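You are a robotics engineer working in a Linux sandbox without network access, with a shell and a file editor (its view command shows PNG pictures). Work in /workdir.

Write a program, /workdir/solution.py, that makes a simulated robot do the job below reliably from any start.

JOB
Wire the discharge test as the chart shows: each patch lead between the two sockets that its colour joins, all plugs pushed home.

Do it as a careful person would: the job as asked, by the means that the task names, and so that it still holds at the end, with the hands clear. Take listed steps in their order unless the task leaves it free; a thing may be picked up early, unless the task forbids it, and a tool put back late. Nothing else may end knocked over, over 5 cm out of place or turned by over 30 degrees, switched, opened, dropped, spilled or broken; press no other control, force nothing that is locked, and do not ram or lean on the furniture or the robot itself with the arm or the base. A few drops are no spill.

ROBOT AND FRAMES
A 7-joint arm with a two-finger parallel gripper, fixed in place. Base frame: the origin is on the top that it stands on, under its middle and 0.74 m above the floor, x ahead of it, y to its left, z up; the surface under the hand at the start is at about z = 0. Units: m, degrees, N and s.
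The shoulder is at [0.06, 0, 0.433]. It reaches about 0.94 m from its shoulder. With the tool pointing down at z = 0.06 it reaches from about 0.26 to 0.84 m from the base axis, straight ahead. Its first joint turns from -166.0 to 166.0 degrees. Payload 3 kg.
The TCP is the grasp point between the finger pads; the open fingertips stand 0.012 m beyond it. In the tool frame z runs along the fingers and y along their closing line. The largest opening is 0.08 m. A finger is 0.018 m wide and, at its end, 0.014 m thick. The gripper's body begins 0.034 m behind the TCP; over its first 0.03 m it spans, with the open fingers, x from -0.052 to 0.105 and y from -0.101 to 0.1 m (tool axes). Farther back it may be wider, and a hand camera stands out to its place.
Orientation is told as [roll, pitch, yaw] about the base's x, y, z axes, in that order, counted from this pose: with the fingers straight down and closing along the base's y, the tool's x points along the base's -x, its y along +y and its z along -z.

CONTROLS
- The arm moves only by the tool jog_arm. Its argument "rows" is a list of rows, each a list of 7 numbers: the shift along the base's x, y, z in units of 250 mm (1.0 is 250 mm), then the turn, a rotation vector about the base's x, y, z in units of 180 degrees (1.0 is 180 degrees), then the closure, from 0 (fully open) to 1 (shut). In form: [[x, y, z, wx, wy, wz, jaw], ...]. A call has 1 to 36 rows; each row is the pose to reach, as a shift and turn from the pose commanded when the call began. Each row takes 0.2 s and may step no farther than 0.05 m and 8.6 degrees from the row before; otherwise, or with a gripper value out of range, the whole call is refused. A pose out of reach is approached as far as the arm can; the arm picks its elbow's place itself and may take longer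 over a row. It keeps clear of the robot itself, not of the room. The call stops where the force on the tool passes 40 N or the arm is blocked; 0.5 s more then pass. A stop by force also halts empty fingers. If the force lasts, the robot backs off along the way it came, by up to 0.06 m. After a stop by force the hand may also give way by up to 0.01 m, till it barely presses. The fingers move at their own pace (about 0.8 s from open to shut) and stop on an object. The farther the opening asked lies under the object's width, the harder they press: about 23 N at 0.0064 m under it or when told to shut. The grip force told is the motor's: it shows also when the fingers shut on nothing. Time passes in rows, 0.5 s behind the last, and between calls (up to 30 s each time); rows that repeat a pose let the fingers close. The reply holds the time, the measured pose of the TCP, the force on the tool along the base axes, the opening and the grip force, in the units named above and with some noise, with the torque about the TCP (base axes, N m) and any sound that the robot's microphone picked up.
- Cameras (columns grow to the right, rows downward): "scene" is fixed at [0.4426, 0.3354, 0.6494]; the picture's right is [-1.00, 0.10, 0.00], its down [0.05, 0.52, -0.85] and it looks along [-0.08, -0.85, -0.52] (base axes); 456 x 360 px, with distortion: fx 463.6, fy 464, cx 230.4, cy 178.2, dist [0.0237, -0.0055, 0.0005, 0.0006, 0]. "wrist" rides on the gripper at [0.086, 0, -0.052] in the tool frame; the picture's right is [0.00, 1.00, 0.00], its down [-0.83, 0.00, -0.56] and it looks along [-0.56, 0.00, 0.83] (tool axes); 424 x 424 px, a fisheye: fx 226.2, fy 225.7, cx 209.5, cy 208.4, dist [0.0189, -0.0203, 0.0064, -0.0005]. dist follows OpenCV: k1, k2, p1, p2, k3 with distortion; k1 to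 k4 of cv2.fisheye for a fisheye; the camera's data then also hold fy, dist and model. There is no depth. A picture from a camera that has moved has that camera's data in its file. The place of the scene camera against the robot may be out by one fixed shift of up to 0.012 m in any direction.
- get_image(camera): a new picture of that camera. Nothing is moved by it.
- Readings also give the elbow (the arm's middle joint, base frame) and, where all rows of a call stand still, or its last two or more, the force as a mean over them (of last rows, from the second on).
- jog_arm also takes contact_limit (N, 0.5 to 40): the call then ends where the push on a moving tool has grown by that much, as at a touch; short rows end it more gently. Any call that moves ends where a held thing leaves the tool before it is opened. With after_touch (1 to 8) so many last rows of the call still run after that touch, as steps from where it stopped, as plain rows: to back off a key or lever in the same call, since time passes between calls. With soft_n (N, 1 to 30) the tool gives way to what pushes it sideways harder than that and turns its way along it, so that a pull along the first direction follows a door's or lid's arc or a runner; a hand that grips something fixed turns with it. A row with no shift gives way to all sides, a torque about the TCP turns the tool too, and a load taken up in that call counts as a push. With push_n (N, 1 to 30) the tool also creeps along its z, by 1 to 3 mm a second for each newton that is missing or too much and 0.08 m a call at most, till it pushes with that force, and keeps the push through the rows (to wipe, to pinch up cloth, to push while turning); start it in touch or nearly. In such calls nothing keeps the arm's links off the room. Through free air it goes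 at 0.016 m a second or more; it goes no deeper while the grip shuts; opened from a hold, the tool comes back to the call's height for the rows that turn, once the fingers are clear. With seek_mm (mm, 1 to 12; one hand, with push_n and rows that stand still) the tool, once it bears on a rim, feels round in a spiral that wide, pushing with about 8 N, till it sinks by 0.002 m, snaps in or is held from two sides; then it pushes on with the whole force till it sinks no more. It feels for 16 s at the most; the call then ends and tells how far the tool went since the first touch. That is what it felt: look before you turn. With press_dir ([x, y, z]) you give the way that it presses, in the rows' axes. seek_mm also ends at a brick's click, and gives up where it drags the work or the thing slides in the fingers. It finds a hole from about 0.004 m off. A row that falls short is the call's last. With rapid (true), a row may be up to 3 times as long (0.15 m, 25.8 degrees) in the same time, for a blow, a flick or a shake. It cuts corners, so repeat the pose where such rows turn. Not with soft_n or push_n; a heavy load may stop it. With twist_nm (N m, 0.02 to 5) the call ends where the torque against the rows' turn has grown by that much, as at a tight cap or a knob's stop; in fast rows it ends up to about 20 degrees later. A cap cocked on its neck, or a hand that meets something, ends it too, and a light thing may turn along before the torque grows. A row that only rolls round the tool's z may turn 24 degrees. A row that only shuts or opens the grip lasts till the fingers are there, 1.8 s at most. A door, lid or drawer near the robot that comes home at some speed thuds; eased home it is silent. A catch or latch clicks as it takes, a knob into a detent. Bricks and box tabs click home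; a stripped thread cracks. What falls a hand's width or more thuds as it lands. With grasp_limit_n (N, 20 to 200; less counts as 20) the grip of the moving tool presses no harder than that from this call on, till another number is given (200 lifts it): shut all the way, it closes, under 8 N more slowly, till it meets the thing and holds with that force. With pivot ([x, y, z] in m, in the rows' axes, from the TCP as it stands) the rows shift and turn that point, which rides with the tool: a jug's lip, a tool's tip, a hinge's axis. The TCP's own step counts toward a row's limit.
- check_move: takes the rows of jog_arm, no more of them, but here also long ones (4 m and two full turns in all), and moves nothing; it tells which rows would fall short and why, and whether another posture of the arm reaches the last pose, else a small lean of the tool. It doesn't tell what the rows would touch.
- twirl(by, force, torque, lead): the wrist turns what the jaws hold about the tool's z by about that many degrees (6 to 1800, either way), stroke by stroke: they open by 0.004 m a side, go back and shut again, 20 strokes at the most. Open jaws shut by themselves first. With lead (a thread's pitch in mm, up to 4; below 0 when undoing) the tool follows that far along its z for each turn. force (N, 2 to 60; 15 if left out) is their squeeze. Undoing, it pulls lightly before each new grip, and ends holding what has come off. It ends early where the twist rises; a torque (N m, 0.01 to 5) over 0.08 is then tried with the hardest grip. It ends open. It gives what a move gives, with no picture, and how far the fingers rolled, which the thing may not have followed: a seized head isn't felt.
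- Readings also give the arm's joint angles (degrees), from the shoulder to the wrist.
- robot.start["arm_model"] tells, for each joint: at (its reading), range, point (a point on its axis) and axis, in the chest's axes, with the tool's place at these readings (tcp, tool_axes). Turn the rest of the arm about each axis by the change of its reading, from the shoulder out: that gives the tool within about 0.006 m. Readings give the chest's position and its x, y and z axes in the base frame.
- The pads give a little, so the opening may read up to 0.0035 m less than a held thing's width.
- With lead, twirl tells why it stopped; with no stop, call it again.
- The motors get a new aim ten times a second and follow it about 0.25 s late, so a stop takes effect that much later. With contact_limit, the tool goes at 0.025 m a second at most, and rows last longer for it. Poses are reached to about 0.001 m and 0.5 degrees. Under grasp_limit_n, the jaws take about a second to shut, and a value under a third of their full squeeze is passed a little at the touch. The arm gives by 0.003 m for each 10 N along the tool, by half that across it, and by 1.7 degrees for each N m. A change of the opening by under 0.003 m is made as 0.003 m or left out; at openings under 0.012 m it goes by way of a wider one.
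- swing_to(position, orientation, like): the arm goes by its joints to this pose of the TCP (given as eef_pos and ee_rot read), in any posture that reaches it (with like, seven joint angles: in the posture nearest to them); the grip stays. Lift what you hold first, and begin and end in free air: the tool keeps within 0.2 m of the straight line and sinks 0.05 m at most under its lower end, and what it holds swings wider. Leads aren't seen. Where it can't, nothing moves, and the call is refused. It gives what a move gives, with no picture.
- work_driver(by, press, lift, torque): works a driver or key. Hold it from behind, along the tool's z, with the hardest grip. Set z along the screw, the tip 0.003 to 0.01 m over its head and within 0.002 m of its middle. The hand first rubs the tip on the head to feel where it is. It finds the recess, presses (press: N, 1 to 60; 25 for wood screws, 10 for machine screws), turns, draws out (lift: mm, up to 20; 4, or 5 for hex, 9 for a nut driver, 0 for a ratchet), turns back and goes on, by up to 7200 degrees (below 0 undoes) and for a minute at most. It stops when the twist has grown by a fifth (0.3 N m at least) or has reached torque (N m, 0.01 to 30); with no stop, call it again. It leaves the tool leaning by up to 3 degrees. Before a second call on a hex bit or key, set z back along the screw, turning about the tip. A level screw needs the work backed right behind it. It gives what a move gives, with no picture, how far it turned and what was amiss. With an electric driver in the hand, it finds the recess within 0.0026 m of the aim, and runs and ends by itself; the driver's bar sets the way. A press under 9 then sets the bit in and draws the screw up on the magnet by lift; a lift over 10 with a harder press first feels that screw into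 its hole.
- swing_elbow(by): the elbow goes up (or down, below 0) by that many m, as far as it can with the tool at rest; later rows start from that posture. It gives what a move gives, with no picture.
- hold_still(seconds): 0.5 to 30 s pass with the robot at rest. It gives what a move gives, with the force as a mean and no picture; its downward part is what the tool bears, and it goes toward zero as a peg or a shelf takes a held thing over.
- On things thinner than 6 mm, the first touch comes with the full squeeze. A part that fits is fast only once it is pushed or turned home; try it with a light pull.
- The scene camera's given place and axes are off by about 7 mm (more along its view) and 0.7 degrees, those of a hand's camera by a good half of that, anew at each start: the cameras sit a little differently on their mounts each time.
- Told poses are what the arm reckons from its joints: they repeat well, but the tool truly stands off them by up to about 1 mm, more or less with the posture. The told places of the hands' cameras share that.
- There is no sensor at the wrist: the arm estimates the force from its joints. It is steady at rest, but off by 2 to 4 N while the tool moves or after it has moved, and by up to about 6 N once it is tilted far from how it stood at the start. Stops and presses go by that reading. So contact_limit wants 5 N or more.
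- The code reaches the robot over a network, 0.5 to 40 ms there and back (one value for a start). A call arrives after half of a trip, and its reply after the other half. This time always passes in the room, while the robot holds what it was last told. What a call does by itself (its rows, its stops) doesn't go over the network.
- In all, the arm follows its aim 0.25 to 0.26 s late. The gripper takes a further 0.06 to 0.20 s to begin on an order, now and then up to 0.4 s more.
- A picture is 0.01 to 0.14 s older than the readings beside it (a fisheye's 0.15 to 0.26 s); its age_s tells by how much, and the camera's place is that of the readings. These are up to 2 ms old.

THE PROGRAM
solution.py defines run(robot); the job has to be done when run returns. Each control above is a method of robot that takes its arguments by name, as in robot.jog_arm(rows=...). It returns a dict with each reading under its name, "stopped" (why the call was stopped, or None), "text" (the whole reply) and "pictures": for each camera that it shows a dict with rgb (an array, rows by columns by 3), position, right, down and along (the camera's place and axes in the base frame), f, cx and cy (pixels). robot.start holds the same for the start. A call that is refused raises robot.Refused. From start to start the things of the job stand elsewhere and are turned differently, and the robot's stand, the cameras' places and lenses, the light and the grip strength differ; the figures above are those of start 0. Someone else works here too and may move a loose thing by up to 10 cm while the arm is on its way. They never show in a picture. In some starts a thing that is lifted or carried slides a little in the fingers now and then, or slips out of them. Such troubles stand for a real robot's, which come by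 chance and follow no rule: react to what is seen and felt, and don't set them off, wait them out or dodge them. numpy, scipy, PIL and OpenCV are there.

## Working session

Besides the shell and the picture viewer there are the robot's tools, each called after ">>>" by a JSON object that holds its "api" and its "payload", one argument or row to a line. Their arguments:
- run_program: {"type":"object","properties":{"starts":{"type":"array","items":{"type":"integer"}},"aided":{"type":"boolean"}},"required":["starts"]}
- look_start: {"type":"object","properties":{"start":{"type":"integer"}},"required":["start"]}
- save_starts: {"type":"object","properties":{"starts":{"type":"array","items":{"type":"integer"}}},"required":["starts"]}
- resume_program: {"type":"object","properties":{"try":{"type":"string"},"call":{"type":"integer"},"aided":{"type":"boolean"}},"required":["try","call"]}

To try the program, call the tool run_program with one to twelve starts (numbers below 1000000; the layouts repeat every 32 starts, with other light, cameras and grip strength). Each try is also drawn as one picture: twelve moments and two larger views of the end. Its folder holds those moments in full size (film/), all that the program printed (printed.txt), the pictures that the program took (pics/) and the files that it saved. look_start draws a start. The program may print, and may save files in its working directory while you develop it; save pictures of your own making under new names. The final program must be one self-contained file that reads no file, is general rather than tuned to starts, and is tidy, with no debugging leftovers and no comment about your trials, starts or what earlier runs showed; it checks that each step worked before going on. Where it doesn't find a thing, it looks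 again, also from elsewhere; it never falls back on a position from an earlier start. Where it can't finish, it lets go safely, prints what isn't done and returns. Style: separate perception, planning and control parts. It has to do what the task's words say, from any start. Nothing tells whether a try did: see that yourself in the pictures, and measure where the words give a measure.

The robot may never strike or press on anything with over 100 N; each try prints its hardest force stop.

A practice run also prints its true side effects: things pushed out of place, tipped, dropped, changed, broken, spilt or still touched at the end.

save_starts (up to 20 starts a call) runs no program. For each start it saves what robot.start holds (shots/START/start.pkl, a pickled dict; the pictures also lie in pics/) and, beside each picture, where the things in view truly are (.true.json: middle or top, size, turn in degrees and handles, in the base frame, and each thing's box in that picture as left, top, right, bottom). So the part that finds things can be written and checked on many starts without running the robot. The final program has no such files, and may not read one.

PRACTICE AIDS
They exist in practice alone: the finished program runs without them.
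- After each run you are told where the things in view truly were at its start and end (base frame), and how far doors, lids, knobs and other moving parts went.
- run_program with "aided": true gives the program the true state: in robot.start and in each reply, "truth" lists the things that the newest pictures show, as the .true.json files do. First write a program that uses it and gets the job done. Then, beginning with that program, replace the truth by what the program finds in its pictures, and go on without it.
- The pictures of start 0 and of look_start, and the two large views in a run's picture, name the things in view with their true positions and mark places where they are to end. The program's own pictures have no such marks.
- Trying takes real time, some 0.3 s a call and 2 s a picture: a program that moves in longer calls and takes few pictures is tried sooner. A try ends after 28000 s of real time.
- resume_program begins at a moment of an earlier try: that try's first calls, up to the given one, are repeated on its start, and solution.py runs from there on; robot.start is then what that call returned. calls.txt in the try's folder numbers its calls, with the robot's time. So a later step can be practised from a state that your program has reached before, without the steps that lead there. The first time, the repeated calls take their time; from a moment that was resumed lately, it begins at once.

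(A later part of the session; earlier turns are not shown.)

```bash
cd /workdir; cat src/parts/3a_plan.py
```

```text
# ======================================================================================
# Planning
# ======================================================================================

GRIP_RISE = 0.0095          # of the TCP over a plug's axis: the fingertips pass over cords
LEAST_GRIP_RISE = 0.0065    # keeps the gripper's body over the boxes
PINCH_HEIGHT = 0.0125       # of the TCP when it pinches a cord on the table
LAST_JOINT_MIDDLE = -10.0   # of the turns that the wrist and a swing of the elbow allow
LINE_UP = np.array([-0.11, 0.0, 0.019])     # of the TCP from a socket: a held plug then shows against the table
LOOP_DEPTH = 0.16           # how far a short lead stands out from its sockets
BAY_DEPTH = 0.205
LEANS = [(7, 0), (0, -8), (7, -8), (12, 0), (0, -14), (12, -8), (7, -14), (16, 0), (16, -8), (12, -14), (20, 0), (19, -7)]
SHORT_CORD, LONG_CORD = 0.3, 0.8
RESCUE_COST = 2.5           # costs are counted in moves of a plug
HAND_OUTLINE = np.vstack([grid([-0.016, 0.016], np.linspace(-0.102, 0.102, 13)),
                          grid([0.035, 0.052], [-0.015, 0.015]),
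                          grid([-0.107, -0.085, -0.06], [-0.038, 0.0, 0.038])]) @ [1, 1j]
PARKING_SPOTS = grid([-0.08, -0.105, -0.13, -0.16, -0.19, -0.215, -0.24, -0.265], np.arange(-8, 9) * BOX_PITCH / 4,
                     [PLUG_WIDTH / 2])


@dataclass(frozen=True)
class Grasp:
    pose: Pose
    opening: float
    cost: float


@dataclass(frozen=True)
class Step:
    """Take a plug (or its cord) and put it into a socket; else, or failing that, let go of it at a pose."""

    plug: Plug
    grasp: Grasp
    cost: float
    socket: int = None
    release: Pose = None
    by_cord: bool = False
    aside: bool = False


# ---- Where the hand can go -------------------------------------------------------------


def azimuth(positions, frame):
    """The heading of the line from the shoulder to each place, in the bench frame."""
    return bearing(frame.to_base(positions) - SHOULDER) - frame.heading


def within_reach(positions, yaws, frame, up=UP):
    """Whether the arm reaches these poses, with the hand standing along up."""
    out = positions - frame.from_base(SHOULDER)
    radius = np.linalg.norm(out[..., :2], axis=-1)
    last_joint = wrapped(bearing(out) - yaws, LAST_JOINT_MIDDLE)
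    swing = np.radians(bearing(out) - np.maximum(last_joint - 105.0, 0.0))
    side = np.stack([np.cos(swing), np.sin(swing), np.zeros_like(swing)], -1)
    side = side - np.multiply.outer(side @ up, up)
    wrist = out + WRIST_HEIGHT * up - WRIST_OFFSET * side / np.linalg.norm(side, axis=-1, keepdims=True)
    can_turn = (last_joint > -180.0) & (last_joint < 110.0 + 45.0 * ramp(radius, 0.26, 0.36))
    return (np.linalg.norm(wrist, axis=-1) < WRIST_RANGE[1]) & (radius > 0.235) & can_turn


def off_the_shoulder(pose, frame):
    """The pose, moved away from the robot if the elbow would have to fold too far for it."""
    wrist = pose.position - WRIST_HEIGHT * pose.axes[:, 2] - frame.from_base(SHOULDER)
    least = WRIST_OFFSET + np.sqrt(max(WRIST_RANGE[0] ** 2 - wrist[2] ** 2, 0.0))
    return pose.shifted(max(least - np.linalg.norm(wrist[:2]), 0.0) * direction(bearing(wrist)))


def hand_outline(positions, yaws, lean):
    """Points round the underside of the gripper's body at these poses."""
    flat = HAND_OUTLINE * np.exp(1j * np.radians(np.broadcast_to(yaws, positions.shape[:-1])))[..., None]
    return positions[..., None, :] + np.stack([flat.real, flat.imag, np.full(flat.shape, HAND_HEIGHT)], -1) @ lean.T


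def hand_fits(positions, yaws, frame, lean=np.eye(3)):
    """Whether the hand can stand low over the table at these poses."""
    outline = hand_outline(positions, yaws, lean)
    clear = ((distance_to_box(outline[..., :2], ROW_OF_BOXES[:, :2]) > 0.0035)
             & (distance_to_box(frame.to_base(outline)[..., :2], ROBOT_PLATE[:, :2]) > 0.012)
             & (outline[..., 0] < ROW_OF_BOXES[1, 0]) & (outline[..., 2] > 0.015))
    return clear.all(-1) & within_reach(positions, yaws, frame, lean @ UP)


def least_height(yaws, half_spans, lean):
    """How low the TCP may go before a fingertip touches the table."""
    slope = (lean[2, :2] @ [1, 1j]) * np.exp(-1j * np.radians(yaws))
    return FINGER_OVERHANG * lean[2, 2] + np.abs(slope.real) * FINGER_WIDTH / 2 + np.abs(slope.imag) * half_spans


def line_up_pose(socket, frame):
    """The pose nearest to a socket's lane at which a held plug can be looked at."""
    places = socket + LINE_UP + np.outer(sorted(np.arange(-20, 21) * 0.01, key=abs), LEFT)
    return Pose(places[hand_fits(places, 0.0, frame).argmax()])


def finger_room(positions, yaws, half_spans, obstacles):
    """For each pose, how far the nearest obstacle point lies from what the fingers sweep."""
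    nearby = obstacles[np.linalg.norm(obstacles[:, :2] - positions[:, :2].mean(0), axis=1) < 0.3]
    local = (nearby[:, :2] @ [1, 1j] - (positions[:, :2] @ [1, 1j])[:, None]) * np.exp(-1j * np.radians(yaws))[:, None]
    return np.hypot(np.maximum(np.abs(local.real) - FINGER_WIDTH / 2, 0.0),
                    np.maximum(np.abs(local.imag) - np.reshape(half_spans, (-1, 1)), 0.0)).min(1, initial=1.0)


def distance_to(points, obstacles):
    """The level distance from each point to the nearest obstacle point."""
    return cKDTree(obstacles[:, :2]).query(points[..., :2])[0] if len(obstacles) else np.ones(points.shape[:-1])


def footprint(plugs):
    """Points round the bodies of these plugs and along their pins and sleeves."""
    shape = np.vstack([grid(np.linspace(-0.5, 0.5, 9) * PLUG_LENGTH, [-PLUG_WIDTH / 2, PLUG_WIDTH / 2], [0.0]),
                       grid([-0.025, -0.02, 0.021, 0.026, 0.031, 0.036], [-0.002, 0.002], [0.0])])
    return np.array([plug.centre + shape @ plug.axes.T for plug in plugs]).reshape(-1, 3)


def hanging_points(lanes):
    """Points under a lead where it stands over the table, given the y of its seated plugs."""
    points = grid(np.arange(-0.1, 0.0, 0.005), lanes, [SOCKET_HEIGHT])
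    if len(lanes) < 2 or np.ptp(lanes) > SHORT_CORD / 2:
        return points
    loop = grid(np.arange(-LOOP_DEPTH, 0.0, 0.005), np.linspace(*lanes, 7), [SOCKET_HEIGHT])
    return loop[loop[:, 0] >= 20.0 * (loop[:, 1] - np.mean(lanes)) ** 2 - LOOP_DEPTH]


def resting_height(plug):
    """The height of a plug's middle: flat on the table, unless it is clearly seen to be higher."""
    return plug.centre[2] if plug.centre[2] > 0.009 else PLUG_WIDTH / 2


def cost_of_twist(twist):
    return 0.5 * (twist / 20.0) ** 2


class Planner:
    """Chooses the next step from how the leads lie.

    A lead is plugged in once no other plug lies in its bay, the strip of table that its cord
    will cover. The short leads are springy, so they are walked there, one plug at a time.
    Where the leads block each other's bays, one is first walked out of the way."""

    def __init__(self, bench, wiring, seated, loose, table, failed, going_aside):
        self.bench, self.frame, self.wiring = bench, bench.frame, wiring
        self.seated, self.loose, self.table = seated, loose, table
        self.failed, self.going_aside = failed, going_aside
        self.hanging = np.vstack([hanging_points(bench.sockets[sorted(seated & set(pair)), 1]) for pair in wiring.values()])

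    def next_step(self):
        """The best step, or None if there is none."""
        for choice in self.choices():
            steps = [step for step in choice if step]
            if steps:
                return min(steps, key=lambda step: step.cost)
        return None

    def choices(self):
        """Groups of steps, the most urgent first.

        A short lead goes aside before the long one is lifted: it would curl round a cord that
        lay on it. The long lead's cord is dragged last, as it sweeps the table."""
        short = [colour for colour in COLOURS if self.plugs(colour) and self.is_short(colour)]
        yield [self.plug_in(colour) for colour in short if len(self.free_sockets(colour)) == 1]
        in_the_way = sorted(filter(self.is_in_the_way, short), key=lambda c: (c != self.going_aside, -self.way_to_go(c)))
        all_blocked = all(self.is_blocked(colour, self.free_sockets(colour), short) for colour in short)
        if in_the_way and (all_blocked or in_the_way[0] == self.going_aside):
            yield [step for step in [self.walk(in_the_way[0], aside=True)] if step and not step.by_cord]
        for_long = [self.plug_in(colour) for colour in COLOURS if self.plugs(colour) and not self.is_short(colour)]
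        yield [step for step in for_long if step and not step.by_cord]
        yield [self.plug_in(colour) for colour in short]
        for colour in in_the_way:
            yield [self.walk(colour, aside=True)]
        yield for_long
        yield [self.plug_in(colour, regardless=True) for colour in COLOURS if self.plugs(colour)]

    # ---- The state of the job

    def plugs(self, colour):
        return [plug for plug in self.loose if plug.colour == colour]

    def others(self, colour):
        return [plug for plug in self.loose if plug.colour != colour]

    def free_sockets(self, colour):
        """The lead's empty sockets, from right to left."""
        return sorted(set(self.wiring[colour]) - self.seated, key=lambda socket: self.bench.sockets[socket, 1])

    def is_short(self, colour):
        return np.ptp(self.bench.sockets[self.wiring[colour], 1]) < SHORT_CORD / 2

    def way_to_go(self, colour):
        return abs(np.mean([plug.centre[1] for plug in self.plugs(colour)]) - self.bench.sockets[self.wiring[colour], 1].mean())

    def crosses_bays(self, first, second, sockets, depth, half_width=0.045):
        """Whether the line between two places passes through the bays of these sockets."""
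        points = np.linspace(first, second, 7)
        in_lane = np.abs(points[..., 1, None] - self.bench.sockets[sockets, 1]) < half_width
        return ((points[..., 0] > -depth) & in_lane.any(-1)).any(0)

    def lies_in_bays(self, colour, sockets, depth=BAY_DEPTH):
        places = [plug.centre for plug in self.plugs(colour)]
        if self.is_short(colour):
            return bool(places) and self.crosses_bays(places[0], places[-1], sockets, depth)
        return any(self.crosses_bays(place, place, sockets, LOOP_DEPTH, 0.034) for place in places)

    def foreign_sockets(self, colour):
        return [socket for other in COLOURS if other != colour for socket in self.free_sockets(other)]

    def is_blocked(self, colour, sockets, by=COLOURS):
        depth = BAY_DEPTH if len(sockets) == 2 else LOOP_DEPTH
        return any(self.lies_in_bays(other, sockets, depth) for other in by if other != colour)

    def is_in_the_way(self, colour):
        return len(self.plugs(colour)) == 2 and self.lies_in_bays(colour, self.foreign_sockets(colour))

    def is_covered(self, plug):
        """Whether another coloured cord lies across a plug."""
        spine = plug.along(np.linspace(-0.014, 0.014, 15))
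        return any(self.table.value(self.table.colours[colour], spine).max() > 0.6
                   for colour in COLOURS if colour not in (plug.colour, "black"))

    def foreign_cords(self, colour):
        return self.table.cord_points([other for other in COLOURS if other != colour])

    # ---- Grasps

    def cost_of_failures(self, positions, yaws):
        return sum(1.0 * (np.linalg.norm(positions - pose.position, axis=1) < 0.005) * (np.abs(wrapped(yaws - pose.yaw)) < 7.0)
                   + 0.7 * (np.linalg.norm(positions - pose.position, axis=1) < 0.02) for pose in self.failed)

    def grasp(self, plug, backwards=False, roll=0.0, pitch=0.0):
        """The best grasp of a plug's body, or None. Closing fingers turn a plug into line."""
        along, twist, play = grid([-0.002, -0.008, -0.011, 0.004], np.arange(-30.0, 31.0, 10.0), [0.012, 0.006]).T
        yaws = plug.heading + twist + 180.0 * backwards
        openings = PLUG_WIDTH / np.cos(np.radians(twist)) + FINGER_WIDTH * np.tan(np.radians(np.abs(twist))) + play
        spans = openings / 2 + FINGER_THICKNESS
        lean, usual_height = turned([roll, pitch, 0.0]), max(PLUG_WIDTH / 2 + GRIP_RISE, resting_height(plug) + LEAST_GRIP_RISE)
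        heights = np.maximum(usual_height, least_height(yaws, spans, lean) + 0.0005)
        positions = (plug.along(along) + FINGER_OVERHANG * lean @ UP) * [1, 1, 0] + np.outer(heights, UP)
        neighbours = [other for other in self.loose if np.linalg.norm(other.centre - plug.centre) > 0.008]
        room = np.minimum(finger_room(positions, yaws, spans, footprint(neighbours)),
                          finger_room(positions, yaws, spans + 0.016, self.hanging))
        costs = (cost_of_twist(twist) + 50.0 * np.abs(along + 0.002) + 0.15 * (play < 0.01) + 0.7 * ramp(room, 0.005, 0.001)
                 + 0.2 * (finger_room(positions, yaws, spans, self.foreign_cords(plug.colour)) == 0.0)
                 + 200.0 * (heights - usual_height) + 1.2 * self.is_covered(plug) + self.cost_of_failures(positions, yaws))
        outline = hand_outline(positions, yaws, lean)
        on_seated = ((outline[..., 2] < SOCKET_HEIGHT + 0.01) & (distance_to(outline, self.hanging) < 0.015)).any(1)
        costs[(room < 0.001) | on_seated | ~hand_fits(positions, yaws, self.frame, lean)] = np.inf
        best = costs.argmin()
        unwinds = backwards or wrapped(yaws[best], 100.0) < 200.0
        if costs[best] > RESCUE_COST or plug.score == 0.0 or not unwinds:
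            return None
        return Grasp(Pose(positions[best], yaws[best], roll, pitch), openings[best], costs[best])

    def cost_to_take(self, positions, headings):
        """What it will likely cost to take plugs that lie there, allowing for some doubt."""
        twists = np.arange(-36.0, 37.0, 12.0)
        yaws = np.asarray(headings)[..., None] + twists
        fits = hand_fits(np.broadcast_to(positions[..., None, :] + GRIP_RISE * UP, (*yaws.shape, 3)), yaws, self.frame)
        fits &= wrapped(yaws, 100.0) < 200.0
        return np.mean([np.where(fits & (np.abs(twists - doubt) < 30.0), cost_of_twist(twists - doubt), RESCUE_COST).min(-1)
                        for doubt in (-12.0, 0.0, 12.0)], axis=0)

    def cost_to_park(self, spots, colour):
        """What it costs to lay a plug down at these spots, with its pin toward the boxes."""
        plugs, cords = footprint(self.others(colour)), self.foreign_cords(colour)
        gap = distance_to(spots[:, None] + grid([-0.012, 0.0, 0.025], [0.0], [0.0]), plugs).min(1)
        trail = distance_to(spots[:, None] + grid(np.arange(-0.14, -0.03, 0.01), [0.0], [0.0]), plugs).min(1)
        on_cord = distance_to(spots[:, None] + grid([-0.012, 0.0, 0.012], [0.0], [0.0]), cords).min(1)
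        costs = 0.6 * ramp(gap, 0.05, 0.03) + 0.5 * (trail < 0.02) + 0.25 * ramp(on_cord, 0.025, 0.01)
        under_leads = finger_room(spots, np.zeros(len(spots)), 0.03, self.hanging) < 0.025
        fits = hand_fits(spots + GRIP_RISE * UP, 0.0, self.frame) & hand_fits(spots - 0.008 * AHEAD, 0.0, self.frame)
        return np.where(fits & (gap > 0.03) & ~under_leads, costs + 0.15 * ramp(spots[:, 0], -0.2, -0.27), np.inf)

    def spot_near(self, plug, yaw):
        """A free spot near a plug at which the hand can lay it down with this yaw, or None."""
        reach = 0.125 if self.is_short(plug.colour) else 0.25
        costs = self.cost_to_park(PARKING_SPOTS, plug.colour) + 2.5 * np.linalg.norm(PARKING_SPOTS - plug.centre, axis=1) / reach
        costs[~hand_fits(PARKING_SPOTS + GRIP_RISE * UP, yaw, self.frame)] = np.inf
        costs[distance_to(PARKING_SPOTS, footprint([p for p in self.plugs(plug.colour) if p is not plug])) < 0.035] = np.inf
        return PARKING_SPOTS[costs.argmin()] if costs.min() < 2.5 else None

    # ---- Steps

    def take(self, plug, cost, socket=None, spot=None):
        """The step that takes a plug to a socket or a spot, or one that makes it fit to be taken."""
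        grasp = self.grasp(plug)
        if grasp is None:
            step = self.turn_round(plug) or self.fetch(plug) or self.tug(plug)
            return step and replace(step, cost=cost + RESCUE_COST + step.cost)
        spot = self.spot_near(plug, 0.0) if spot is None else spot
        release = grasp.pose if spot is None else Pose(spot + GRIP_RISE * UP - 0.002 * AHEAD)
        return Step(plug, grasp, cost + grasp.cost, socket, release)

    def plug_in(self, colour, regardless=False):
        """The next step toward plugging a lead in; None while its bay is blocked."""
        plugs, sockets = sorted(self.plugs(colour), key=lambda plug: plug.centre[1]), self.free_sockets(colour)
        if len(plugs) < len(sockets):
            sockets = [min(sockets, key=lambda socket: abs(self.bench.sockets[socket, 1] - plugs[0].centre[1]))]
        if self.is_short(colour) and len(self.free_sockets(colour)) == 2:
            is_free = regardless or not self.is_blocked(colour, sockets)
            return self.walk(colour) if len(plugs) == 2 and is_free else None
        steps = [self.take(plug, 1.0, socket) for plug, socket in zip(plugs, sockets)
                 if regardless or not self.is_blocked(colour, [socket])]
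        return min((step for step in steps if step), key=lambda step: step.cost, default=None)

    def walk(self, colour, aside=False):
        """The first of the cheapest moves, by its two plugs in turn, that plug a short lead in.

        With aside, they only bring it out of the other leads' bays."""
        plugs, sockets = self.plugs(colour), self.free_sockets(colour)
        forward = direction(bearing(0.5 * AHEAD + sum(direction(plug.heading) for plug in plugs)))
        plugs.sort(key=lambda plug: plug.centre @ np.cross(UP, forward))
        seats = [seated_plug(colour, self.bench.sockets[socket]).centre for socket in sockets]
        places = np.vstack([[plug.centre for plug in plugs], seats, PARKING_SPOTS])
        swings = np.arange(-96.0, 97.0, 8.0)
        taking = self.cost_to_take(places[:, None], np.broadcast_to(swings, (len(places), len(swings))))
        taking[2:4] = np.inf
        parking = np.concatenate([np.full(4, np.inf), self.cost_to_park(PARKING_SPOTS, colour)])

        # Tables by [side, place of the plug just moved, place of the other one].
        ahead, left = np.moveaxis((places[:, None] - places)[..., :2], 2, 0)
        moving, then_taking, ending = np.full((3, 2, len(places), len(places)), np.inf)
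        way_left = 6.0 * np.linalg.norm(places - np.mean(seats, axis=0), axis=1)
        springy = self.table.cord_points([other for other in COLOURS if other != colour and self.is_short(other)])
        in_sweep = 0.6 * ramp(distance_to(places, springy), 0.045, 0.02)
        for side, outward in enumerate((-1.0, 1.0)):
            apart, span = outward * left, np.hypot(ahead, left)
            arrival = parking.copy()
            arrival[2 + side] = np.inf if aside else 0.0
            strain = 0.5 * ramp(span, 0.13, 0.19) ** 2 + 0.3 * ramp(ahead, -0.06, -0.1) + 0.3 * ramp(apart, 0.055, 0.04)
            moving[side] = np.where((apart > 0.04) & (ahead > -0.1) & (span < 0.19), 1.0 + arrival[:, None] + strain, np.inf)
            swing = -outward * (300.0 * (apart - 0.064) + 420.0 * np.maximum(ahead, 0.0))
            then_taking[side] = taking[np.arange(len(places)), np.abs(swing[..., None] - swings).argmin(-1)]
            if aside:
                in_the_way = self.crosses_bays(places[:, None], places[None], self.foreign_sockets(colour), BAY_DEPTH + 0.02)
                settled = way_left + in_sweep
                ending[side] = np.where(in_the_way, np.inf, settled[:, None] + settled + then_taking[side])
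            else:
                ending[side, 2 + side, 3 - side] = 0.0
        to_go = ending
        for _ in range(10):
            to_go = np.minimum(ending, then_taking + (moving + to_go).min(1)[::-1, :, None])

        steps = []
        for side, plug in enumerate(plugs):
            shifts, other_grasp = np.linalg.norm(places - plug.centre, axis=1), self.grasp(plugs[1 - side])
            trouble = (other_grasp.cost if other_grasp else RESCUE_COST) * ramp(shifts, 0.15, 0.05)
            into_loop = 3.0 * ramp((plugs[1 - side].centre - places) @ forward, 0.09, 0.13)
            totals = (moving + to_go)[side, :, 1 - side] + trouble + into_loop - aside * way_left[:2].sum()
            totals[shifts < 0.025] = np.inf
            place = totals.argmin()
            if np.isfinite(totals[place]):
                goal = {"socket": sockets[side]} if place == 2 + side else {"spot": places[place]}
                steps.append(self.take(plug, totals[place], **goal))
        return min((replace(step, aside=aside) for step in steps if step), key=lambda step: step.cost, default=None)

    def turn_round(self, plug):
        """The step that takes a plug which points the wrong way, and lays it down straight."""
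        grasp = self.grasp(plug, backwards=True) if wrapped(plug.heading) < -50.0 else None
        spot = self.spot_near(plug, 180.0)
        return None if grasp is None or spot is None else Step(plug, grasp, 0.0, release=Pose(spot + GRIP_RISE * UP, 180.0))

    def fetch(self, plug):
        """The step that takes a plug with the hand leant, and lays it down where that isn't needed."""
        grasps = [self.grasp(plug, roll=roll, pitch=pitch) for roll, pitch in LEANS]
        grasp = min(filter(None, grasps), key=lambda g: g.cost + np.hypot(g.pose.roll, g.pose.pitch) / 20.0, default=None)
        spot = self.spot_near(plug, 0.0)
        return None if grasp is None or spot is None else Step(plug, grasp, 0.0, release=Pose(spot + GRIP_RISE * UP))

    def pinch(self, plug):
        """The best pinch of a plug's cord and the cord's course from there to the plug, or None."""
        cord = self.table.trace_cord(plug)
        usable = np.flatnonzero(cord.is_plain & (cord.lengths > 0.035) & (cord.lengths < (0.2 if self.is_short(plug.colour) else 0.5)))
        if not len(usable):
            return None
        index, twist = grid(usable, [0, -20, 20, 180, 160, 200]).T
        positions = np.column_stack([cord.points[index], np.full(len(index), PINCH_HEIGHT)])
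        yaws = cord.headings[index] + twist
        opening, span = 0.016, 0.008 + FINGER_THICKNESS
        costs = (8.0 * cord.lengths[index] + cost_of_twist(wrapped(2 * twist) / 2) + 0.3 * np.abs(wrapped(yaws - 45.0)) / 180.0
                 + self.cost_of_failures(positions, yaws))
        obstacles = np.vstack([footprint(self.loose)[:, :2], self.foreign_cords(plug.colour)])
        room = np.minimum(finger_room(positions, yaws, span, obstacles),
                          finger_room(positions, yaws, span + 0.016, self.hanging))
        costs[(room < 0.003) | (positions[:, 0] < -0.315) | ~hand_fits(positions, yaws, self.frame)] = np.inf
        best = costs.argmin()
        if not np.isfinite(costs[best]):
            return None
        return Grasp(Pose(positions[best], yaws[best]), opening, costs[best]), cord.course(index[best])

    def tug(self, plug):
        """The step that drags a plug by its cord to where it can be taken."""
        found = self.pinch(plug)
        if found is None:
            return None
        grasp, course = found
        length, heading = grid([0.03, 0.05, 0.08, 0.11, 0.15, 0.2, 0.25], np.arange(0.0, 360.0, 15.0)).T
        pulls = length[:, None] * np.column_stack([np.cos(np.radians(heading)), np.sin(np.radians(heading))])
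        ends = grasp.pose.position + pulls @ np.eye(2, 3)

        # Each link of the cord follows the one before it.
        chain = np.tile(course, (len(pulls), 1, 1))
        links = np.linalg.norm(np.diff(course, axis=0), axis=1)
        obstacles = footprint([other for other in self.loose if other is not plug])
        swept = np.zeros(len(pulls))
        for _ in range(25):
            chain[:, 0] += pulls / 25
            for link, size in enumerate(links):
                offset = chain[:, link + 1] - chain[:, link]
                chain[:, link + 1] = chain[:, link] + offset * np.minimum(size / np.linalg.norm(offset, axis=1), 1.0)[:, None]
            swept += (distance_to(chain, obstacles).min(1) < 0.01) / 25
        places = np.column_stack([chain[:, -1], np.full(len(pulls), PLUG_WIDTH / 2)])
        headings = bearing(chain[:, -1] - chain[:, -2])

        good_spots = PARKING_SPOTS[self.cost_to_take(PARKING_SPOTS, np.zeros(len(PARKING_SPOTS))) == 0.0]
        short_of = places + 0.3 * (plug.centre - places)
        costs = (self.cost_to_take(places, headings) + 0.5 * self.cost_to_take(short_of, headings)
                 + 15.0 * distance_to(places, good_spots) + 3.0 * length + 3.0 * np.maximum(-pulls[:, 0], 0.0) + swept + 0.3 * np.abs(headings) / 90.0
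                 + 2.0 * ramp(distance_to(places, np.vstack([obstacles, self.hanging])), 0.045, 0.025)
                 + 5.0 * ramp(np.linalg.norm(places - plug.centre, axis=1), 0.025, 0.0))
        yaws = np.full(len(pulls), grasp.pose.yaw)
        on_the_way = np.linspace(grasp.pose.position, ends, 8)[1:]
        allowed = hand_fits(on_the_way, yaws, self.frame).all(0) & (ends[:, 0] > -0.3)
        allowed &= finger_room(ends, yaws, 0.008 + FINGER_THICKNESS, np.vstack([obstacles, self.hanging])) > 0.005
        for socket in self.seated & set(self.wiring[plug.colour]):
            slack = (SHORT_CORD if self.is_short(plug.colour) else LONG_CORD) + 0.025 - links.sum()
            allowed &= np.linalg.norm(ends - (self.bench.sockets[socket] - 0.04 * AHEAD), axis=1) < 0.85 * slack
        if not allowed.any():
            return None
        best = np.where(allowed, costs, np.inf).argmin()
        release = replace(grasp.pose, position=ends[best]).at_height(np.clip(0.35 * links.sum(), 0.03, 0.06))
        return Step(plug, grasp, 0.1 * costs[best], release=release, by_cord=True)
```

```bash
cd /workdir; cat src/parts/4b_job.py
```

```text
def at(x, y, z, **turns):
    return Pose(np.array([x, y, z]), **turns)


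TRAVEL_HEIGHT = 0.1     # of the empty hand's TCP between steps
CARRY_HEIGHT = 0.078    # a held plug then passes over the seated ones
CARRY_LANE = -0.09      # the x along which plugs are carried past the boxes
MOUTH_DISTANCE = 0.05   # of the TCP from a socket, when the held plug's pin is well clear of it
PUSH_OPENING = 0.008    # lets a plug's cord pass, but not its body
HOME_GAP = 0.0015
SNAG_FORCE = 14.0
MOST_STEPS = 90
MOST_PUSHES = 3


def looking_down(x, y, z):
    """A pose from which the camera looks almost straight down; near the robot, it leans away from it."""
    return at(x, y, z, pitch=20.0, roll=-15.0 if y < -0.1 else 0.0)


REST_POSE = at(-0.12, 0.0, 0.3)
ROW_VIEWS = [at(-0.07, 0.0, 0.2), at(-0.1, 0.06, 0.24), at(-0.1, -0.06, 0.26, pitch=10.0)]
SOCKET_VIEWS = [at(-0.1, -0.14, 0.12), at(-0.04, -0.14, 0.1, yaw=50.0), at(-0.05, 0.0, 0.1, yaw=-25.0),
                at(-0.07, 0.0, 0.085, pitch=-15.0), at(-0.06, 0.14, 0.085), at(-0.03, 0.14, 0.1, yaw=50.0),
                *[looking_down(-0.07, y, 0.17) for y in (0.16, 0.0, -0.16)]]
CHART_VIEWS = [at(x, y, z, pitch=pitch) for y in (0.0, 0.05, -0.05) for x, z, pitch in ((0.02, 0.24, -25.0), (0.0, 0.22, -35.0))]
TABLE_VIEWS = [looking_down(-0.085, y, 0.17) for y in (-0.17, 0.0, 0.16)]
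MORE_TABLE_VIEWS = [looking_down(x, y, 0.15) for x, y in ((0.03, 0.18), (-0.15, 0.15), (-0.15, 0.0), (-0.15, -0.15),
                                                          (0.03, -0.17), (0.03, 0.0))]
SEAT_VIEWS = [looking_down(0.03, y, 0.13) for y in (-0.17, -0.065, 0.06, 0.17)]


class Eyes:
    """Takes the hand camera to where it sees what the job needs to know."""

    def __init__(self, arm):
        self.arm = arm
        self.bench = None

    def shot_from(self, pose):
        self.arm.unwind(REST_POSE)
        upright_first = [replace(pose, pitch=0.0)] if abs(self.arm.pose.pitch) < 5.0 else []
        if not self.arm.push(*upright_first, pose, step=0.04, rest=2):
            self.arm.jog([self.arm.pose] * 2)
        return self.arm.shoot()

    def view_here(self):
        return View(self.arm.shoot(), self.bench)

    def views_from(self, poses):
        """Views from these poses, taken with open jaws and from the nearer end on."""
        self.arm.rise(TRAVEL_HEIGHT)
        self.arm.opening = FULL_OPENING
        ends = [np.linalg.norm(pose.position - self.arm.pose.position) for pose in (poses[0], poses[-1])]
        return [View(self.shot_from(pose), self.bench) for pose in poses[::1 if ends[0] < ends[1] else -1]]

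    def find_boxes(self):
        """Sets the arm's frame roughly: from the start's pictures, else with the hand elsewhere."""
        frame, start = find_row(self.arm.reply["pictures"]["scene"]), self.arm.pose
        for yaw in (0.0, 70.0, -70.0, 140.0):
            if frame is None:
                self.arm.push(replace(start.shifted(0.12 * UP), yaw=start.yaw + yaw), rest=2)
                frame = find_row(self.arm.shoot("scene").picture) or find_row(self.arm.shoot().picture)
        if frame is None:
            raise Setback("the boxes weren't found")
        self.arm.frame = frame

    def measure_sockets(self):
        """Sets the bench, and the arm's frame exactly."""
        for attempt, pose in enumerate(ROW_VIEWS):
            self.arm.move(REST_POSE)
            frame = find_row_near(self.shot_from(pose).picture, self.arm.frame)
            if frame is not None:
                self.arm.frame = frame
                shift = attempt * np.array([-0.01, 0.015, 0.01])
                self.bench = measure_bench([self.shot_from(view.shifted(shift)) for view in SOCKET_VIEWS], frame)
            if self.bench is not None:
                self.arm.frame = self.bench.frame
                return
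        raise Setback("the sockets couldn't be measured")

    def read_wiring(self):
        """What the chart shows, as two views of it agree."""
        readings = []
        for pose in CHART_VIEWS:
            wiring = read_chart(View(self.shot_from(pose), self.bench))
            if wiring is not None and wiring in readings:
                return wiring
            readings.append(wiring)
        raise Setback("the chart couldn't be read")

    def survey(self, wiring, seated, closely):
        """The loose plugs and the map of the table. A plug that doesn't show is guessed from its cord."""
        sitting = [seated_plug(colour, self.bench.sockets[socket]) for colour in COLOURS for socket in seated & set(wiring[colour])]
        wanted = {colour: len(set(wiring[colour]) - seated) for colour in COLOURS}
        views = []
        for poses in (TABLE_VIEWS, MORE_TABLE_VIEWS):
            views += self.views_from(poses)
            table = TableMap(views, sitting)
            loose = {colour: table.loose_plugs(colour)[:count] for colour, count in wanted.items() if count}
            if not closely and all(len(plugs) == wanted[colour] for colour, plugs in loose.items()):
                break
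        for colour, plugs in loose.items():
            for _ in range(wanted[colour] - len(plugs)):
                known = [plug.centre for plug in plugs + sitting if plug.colour == colour]
                guess = table.cord_end(colour, known[0] if known else None)
                plugs += [guess] if guess else []
        return [plug for plugs in loose.values() for plug in plugs], table

    def seat_gaps(self, wiring):
        """For each socket that holds a plug of its colour, how far that is from home."""
        views = self.views_from(SEAT_VIEWS)
        gaps = {socket: seat_gap(views, colour, self.bench.sockets[socket]) for colour in COLOURS for socket in wiring[colour]}
        return {socket: gap for socket, gap in gaps.items() if gap is not None}


class Hand:
    """Takes, carries, lays down and plugs in; each move is checked by sight or by feel."""

    def __init__(self, arm, eyes):
        self.arm, self.eyes = arm, eyes
        self.taken_at = self.release = None
        self.in_doubt = False
        self.free_force = 0.0
        self.rolls = []

    def do(self, step):
        """Does a step. in_doubt then tells that a plug was at a socket and wasn't heard to snap in."""
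        if step.by_cord:
            self.drag(step)
            return
        held = self.pick(step)
        if step.socket is None:
            self.lay_down(step.release)
        else:
            self.in_doubt = not (self.insert(held, step.socket) or self.push_home(step.socket, 0.007))

    # ---- On the table

    def travel_to(self, pose, opening):
        self.arm.rise(TRAVEL_HEIGHT)
        self.arm.unwind(REST_POSE)
        self.arm.opening = opening
        self.arm.move(replace(self.arm.pose, pitch=0.0), pose.at_height(TRAVEL_HEIGHT), pose, step=0.04, rest=2)

    def hover(self, grasp):
        """Brings the ready fingers over a grasp, and gives the map of the table seen from there."""
        self.travel_to(grasp.pose.at_height(CARRY_HEIGHT), grasp.opening)
        return TableMap([self.eyes.view_here()])

    def lower_to(self, pose):
        """Goes down to a pose, the last part gently; gives how far above it the tool stopped."""
        self.arm.move(pose.shifted(0.024 * UP), step=0.025)
        self.arm.push(pose, step=0.004, contact_limit=9.0)
        return self.arm.measured.position[2] - pose.position[2]

    def reach_down_to(self, pose):
        if self.lower_to(pose) > 0.0025:
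            raise Setback("something was in the fingers' way")

    def check_grip(self, least=PLUG_WIDTH - 0.003, most=PLUG_WIDTH * np.sqrt(2.0)):
        if not least < self.arm.width < most:
            raise Setback(f"the jaws stand at {1000 * self.arm.width:.1f} mm")

    def let_go(self, play=0.008):
        self.arm.set_opening(min(self.arm.width + play, FULL_OPENING))
        self.release = None

    def pick(self, step):
        """Takes a plug up; gives it as it would lie with the hand upright at the origin."""
        table = self.hover(step.grasp)
        seen = replace(step.plug, centre=step.plug.centre * [1, 1, 0] + resting_height(step.plug) * UP)
        plug = fit_plug(seen, table.evidence[seen.colour], (0.004, 0.004, 0.0, 8.0, 0.0))
        shift, turn = plug.centre - seen.centre, plug.heading - seen.heading
        if plug.score < 0.5 or np.linalg.norm(shift) > 0.006 or abs(turn) > 12.0:
            raise Setback("the plug isn't where it was seen")
        pose = step.grasp.pose.shifted(shift)
        self.reach_down_to(pose)
        self.arm.set_opening(0.0)
        self.check_grip()
        self.taken_at, self.release = pose, step.release
        offset = (plug.centre - self.arm.measured.position) @ turned(pose.yaw * UP) * [1, 0, 1]
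        self.arm.move(pose.at_height(CARRY_HEIGHT), step=0.02, contact_limit=SNAG_FORCE)
        self.check_grip()
        return Plug(plug.colour, offset)

    def carry_to(self, pose):
        """Brings a held plug over a pose, keeping it away from the boxes."""
        ends = self.arm.pose.at_height(CARRY_HEIGHT), pose.at_height(CARRY_HEIGHT)
        in_lane = [end.shifted(min(CARRY_LANE - end.position[0], 0.0) * AHEAD) for end in ends]
        self.arm.move(ends[0], *in_lane, ends[1], step=0.025, contact_limit=SNAG_FORCE)

    def lay_down(self, pose):
        self.carry_to(pose)
        self.lower_to(pose)
        self.let_go()

    def feel_table(self, pose):
        """Touches the table lightly; gives the pose with the fingertips just over it."""
        self.reach_down_to(pose.shifted(0.003 * UP))
        self.arm.push(pose.shifted(-0.006 * UP), step=0.001, contact_limit=6.0)
        if abs(self.arm.measured.position[2] - FINGER_OVERHANG) > 0.0025:
            raise Setback("the fingers didn't meet the table")
        return pose.at_height(self.arm.measured.position[2] + 0.0008)

    def drag(self, step):
        pose = step.grasp.pose
        across = pose.position + np.outer(np.linspace(-0.005, 0.005, 11), direction(pose.yaw + 90.0))
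        table = self.hover(step.grasp)
        if table.value(table.colours[step.plug.colour], across).max() < 0.4:
            raise Setback("the cord isn't where it was seen")
        self.arm.settle(self.feel_table(pose))
        self.arm.set_opening(0.0)
        self.check_grip(0.0015, CORD_WIDTH + 0.001)
        self.arm.push(pose.at_height(step.release.position[2]), step.release, step=0.005, contact_limit=12.0)
        self.let_go(0.025)

    # ---- At the sockets

    def reaches(self, place, roll):
        """Whether the arm gets all the way to the socket at this place, with the hand rolled about the pin."""
        lean = turned(roll * AHEAD) @ UP
        poses = [Pose(place + 0.006 * lean - distance * AHEAD, roll=roll) for distance in (MOUTH_DISTANCE + 0.008, 0.04, 0.02)]
        return (all(within_reach(pose.position, 0.0, self.arm.frame, lean) for pose in poses)
                and self.arm.can_reach([poses[0].at_height(0.2), *poses]))

    def choose_rolls(self):
        """Finds for each socket the least roll that brings it into reach and the hand clear of the robot."""
        self.arm.move(REST_POSE)
        for place in self.eyes.bench.sockets:
            rolls = np.sign(place[1]) * np.array([0.0, 5.0, 10.0, 14.0, 18.0])
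            self.rolls.append(next((roll for roll in rolls if self.reaches(place, roll)), rolls[-1]))

    def at_socket(self, socket):
        return Pose(self.eyes.bench.sockets[socket], roll=self.rolls[socket])

    def change_lane(self, pose):
        """If a pose lies to one side, goes over the seated plugs to above it."""
        if abs(pose.position[1] - self.arm.pose.position[1]) > 0.008:
            self.arm.move(self.arm.pose.at_height(CARRY_HEIGHT), pose.at_height(CARRY_HEIGHT), step=0.025)

    def back_off(self):
        beyond = self.arm.pose.position[0] + MOUTH_DISTANCE
        if beyond > 0.0 and self.arm.pose.position[2] < CARRY_HEIGHT - 0.01:
            self.arm.move(self.arm.pose.shifted(-beyond * AHEAD), step=0.01)

    def line_up(self, held, socket):
        """Looks how the plug lies in the fingers; gives the pose that puts its tip at the socket."""
        self.arm.move(line_up_pose(self.eyes.bench.sockets[socket], self.arm.frame), step=0.02, rest=2)
        self.check_grip()
        tcp, on_edge = self.arm.measured.position, self.arm.width > 1.12 * PLUG_WIDTH
        plug = held_plug(self.eyes.view_here(), replace(held, centre=tcp + held.centre, roll=45.0 * on_edge))
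        if plug.score < 0.5 or not -14.0 < plug.rise < 11.0 or not 0.004 < tcp[2] - plug.centre[2] < 0.015:
            raise Setback("the plug lies badly in the fingers")
        tip = replace(plug, heading=0.0).along(PLUG_LENGTH / 2 + PIN_LENGTH) - tcp
        pose = replace(self.at_socket(socket), pitch=np.clip(plug.rise, -12.0, 7.0))
        return pose.shifted(-pose.axes @ FINGERS_DOWN @ tip)

    def get_set(self, pose):
        self.arm.settle(pose)
        self.free_force = self.arm.force[0]

    @property
    def pushing_force(self):
        return self.free_force - self.arm.force[0]

    def slides_in(self, pose):
        """Moves the pin on from the socket's mouth; tells whether it went farther than a miss lets it."""
        self.get_set(pose.shifted(-0.005 * AHEAD))
        start = self.arm.pose
        for way, most in ((0.01, 9.0), (0.014, 12.0), (0.02, 15.0)):
            if not self.arm.push(start.shifted(way * AHEAD), step=0.002, rest=2) or self.pushing_force > most:
                break
        return self.arm.measured.position[0] - pose.position[0] > 0.0095

    def feels_way_in(self, pose):
        """Lets the pin feel round for the hole; tells whether it sank in."""
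        self.get_set(pose.shifted(-0.008 * AHEAD))
        ahead = self.arm.frame.axes[:, 0]
        self.arm.jog([self.arm.pose] * 2, push_n=10.0, seek_mm=6.0, press_dir=ahead.tolist())
        return np.dot(self.arm.reply.get("the tool went since the first touch", np.zeros(3)), ahead) > 0.005

    def press(self, farthest, most):
        """Pushes on in small steps till the plug is home, then eases off; tells whether it snapped in."""
        start, snapped = self.arm.pose, "snap" in self.arm.reply["text"]
        for way in np.arange(0.002, farthest - start.position[0], 0.002):
            went = self.arm.push(start.shifted(way * AHEAD), step=0.003)
            snapped |= "snap" in self.arm.reply["text"]
            if not went or self.pushing_force > (16.0 if snapped else most):
                break
        self.arm.push(self.arm.pose.shifted((self.arm.measured.position[0] - self.arm.pose.position[0]) * AHEAD))
        return snapped

    def insert(self, held, socket):
        """Puts a held plug into a socket and lets go of it; tells whether it snapped in."""
        look_out = line_up_pose(self.eyes.bench.sockets[socket], self.arm.frame)
        self.carry_to(look_out)
        for attempt in (self.slides_in, self.feels_way_in, self.feels_way_in):
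            pose = self.line_up(held, socket)
            self.change_lane(pose.shifted(-0.012 * AHEAD))
            self.arm.move(pose.shifted(-0.012 * AHEAD), step=0.02, rest=0)
            self.in_doubt = True
            if attempt(pose):
                self.check_grip()
                snapped = self.press(-0.011, 20.0)
                self.let_go(0.01)
                return snapped
            self.back_off()
            self.change_lane(look_out)
        raise Setback("the plug didn't go in")

    def behind(self, socket, gap):
        """The pose at which the fingers touch the back of a plug that is this far from home."""
        pose = self.at_socket(socket)
        return pose.shifted(-0.008 * pose.axes[:, 2] - (PLUG_LENGTH + FINGER_WIDTH / 2 + gap) * AHEAD)

    def push_home(self, socket, gap):
        """Pushes the plug between the open fingers home from behind; tells whether it snapped in."""
        self.get_set(self.behind(socket, gap + 0.008))
        self.arm.set_opening(PUSH_OPENING)
        snapped = self.press(self.behind(socket, -0.012).position[0], 32.0)
        self.arm.move(self.behind(socket, 0.008), step=0.005)
        self.let_go(0.012)
        self.arm.rise(TRAVEL_HEIGHT)
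        return snapped

    def push_again(self, socket, gap):
        pose = self.behind(socket, gap + 0.008)
        self.travel_to(pose.at_height(CARRY_HEIGHT), 0.024)
        self.reach_down_to(pose)
        self.push_home(socket, gap)

    def get_clear(self):
        """After a setback: lays a held plug down (after a snag, where it was taken), lets go and rises."""
        try:
            if self.release is not None and self.arm.width > 0.002:
                pose = self.taken_at if self.arm.cut_short else self.release
                self.back_off()
                self.lay_down(pose)
        except Setback as setback:
            print("Couldn't lay the plug down:", setback)
        if self.arm.opening <= PUSH_OPENING:
            self.let_go(0.012)
        self.arm.rise(TRAVEL_HEIGHT)


class Job:
    """Plans and does one step after the other, till all plugs are seen to be home."""

    def __init__(self, robot):
        self.arm = Arm(robot)
        self.eyes = Eyes(self.arm)
        self.hand = Hand(self.arm, self.eyes)
        self.wiring = None
        self.seated, self.not_home = set(), set()
        self.failed = []
        self.going_aside = None
        self.pushes = Counter()
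        self.setbacks_in_a_row = 0

    def prepare(self):
        self.eyes.find_boxes()
        self.eyes.measure_sockets()
        self.wiring = self.eyes.read_wiring()
        self.hand.choose_rolls()

    def check_seats(self):
        """Looks which plugs are in their sockets and pushes those again that aren't home; tells if none needed it."""
        gaps = self.eyes.seat_gaps(self.wiring)
        self.seated = set(gaps)
        self.not_home = {socket for socket, gap in gaps.items() if gap > HOME_GAP}
        self.hand.in_doubt = False
        to_push = [socket for socket in self.not_home if self.pushes[socket] < MOST_PUSHES]
        for socket in to_push:
            self.pushes[socket] += 1
            self.hand.push_again(socket, gaps[socket])
        return not to_push

    def advance(self):
        loose, table = self.eyes.survey(self.wiring, self.seated, closely=self.setbacks_in_a_row > 1)
        step = Planner(self.eyes.bench, self.wiring, self.seated, loose, table, self.failed, self.going_aside).next_step()
        if step is None:
            self.hand.in_doubt = True
            raise Setback("no step could be planned")
        self.going_aside = step.plug.colour if step.aside else None
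        try:
            self.hand.do(step)
        except Setback:
            self.failed = self.failed[-9:] + [step.grasp.pose]
            raise
        self.setbacks_in_a_row = 0
        if step.socket is not None:
            self.seated.add(step.socket)

    def wire(self):
        self.prepare()
        for _ in range(MOST_STEPS):
            try:
                if len(self.seated) < len(SOCKET_OFFSETS) and not self.hand.in_doubt:
                    self.advance()
                elif self.check_seats() and len(self.seated) == len(SOCKET_OFFSETS):
                    return
            except Setback as setback:
                print("Setback:", setback)
                self.setbacks_in_a_row += 1
                self.hand.get_clear()

    def withdraw(self):
        self.hand.get_clear()
        if self.eyes.bench is not None:
            self.arm.push(self.arm.pose.at_height(REST_POSE.position[2]), REST_POSE)

    def report(self):
        done = self.seated - self.not_home
        undone = [colour for colour in COLOURS if self.wiring is None or not done.issuperset(self.wiring[colour])]
        print(f"Not done: the {', '.join(undone)} lead(s)." if undone else "All leads are wired as the chart shows.")


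def run(robot):
    job = Job(robot)
    for stage in (job.wire, job.withdraw):
        try:
            stage()
        except (Setback, robot.Refused) as problem:
            print("Stopped:", problem)
    job.report()
```

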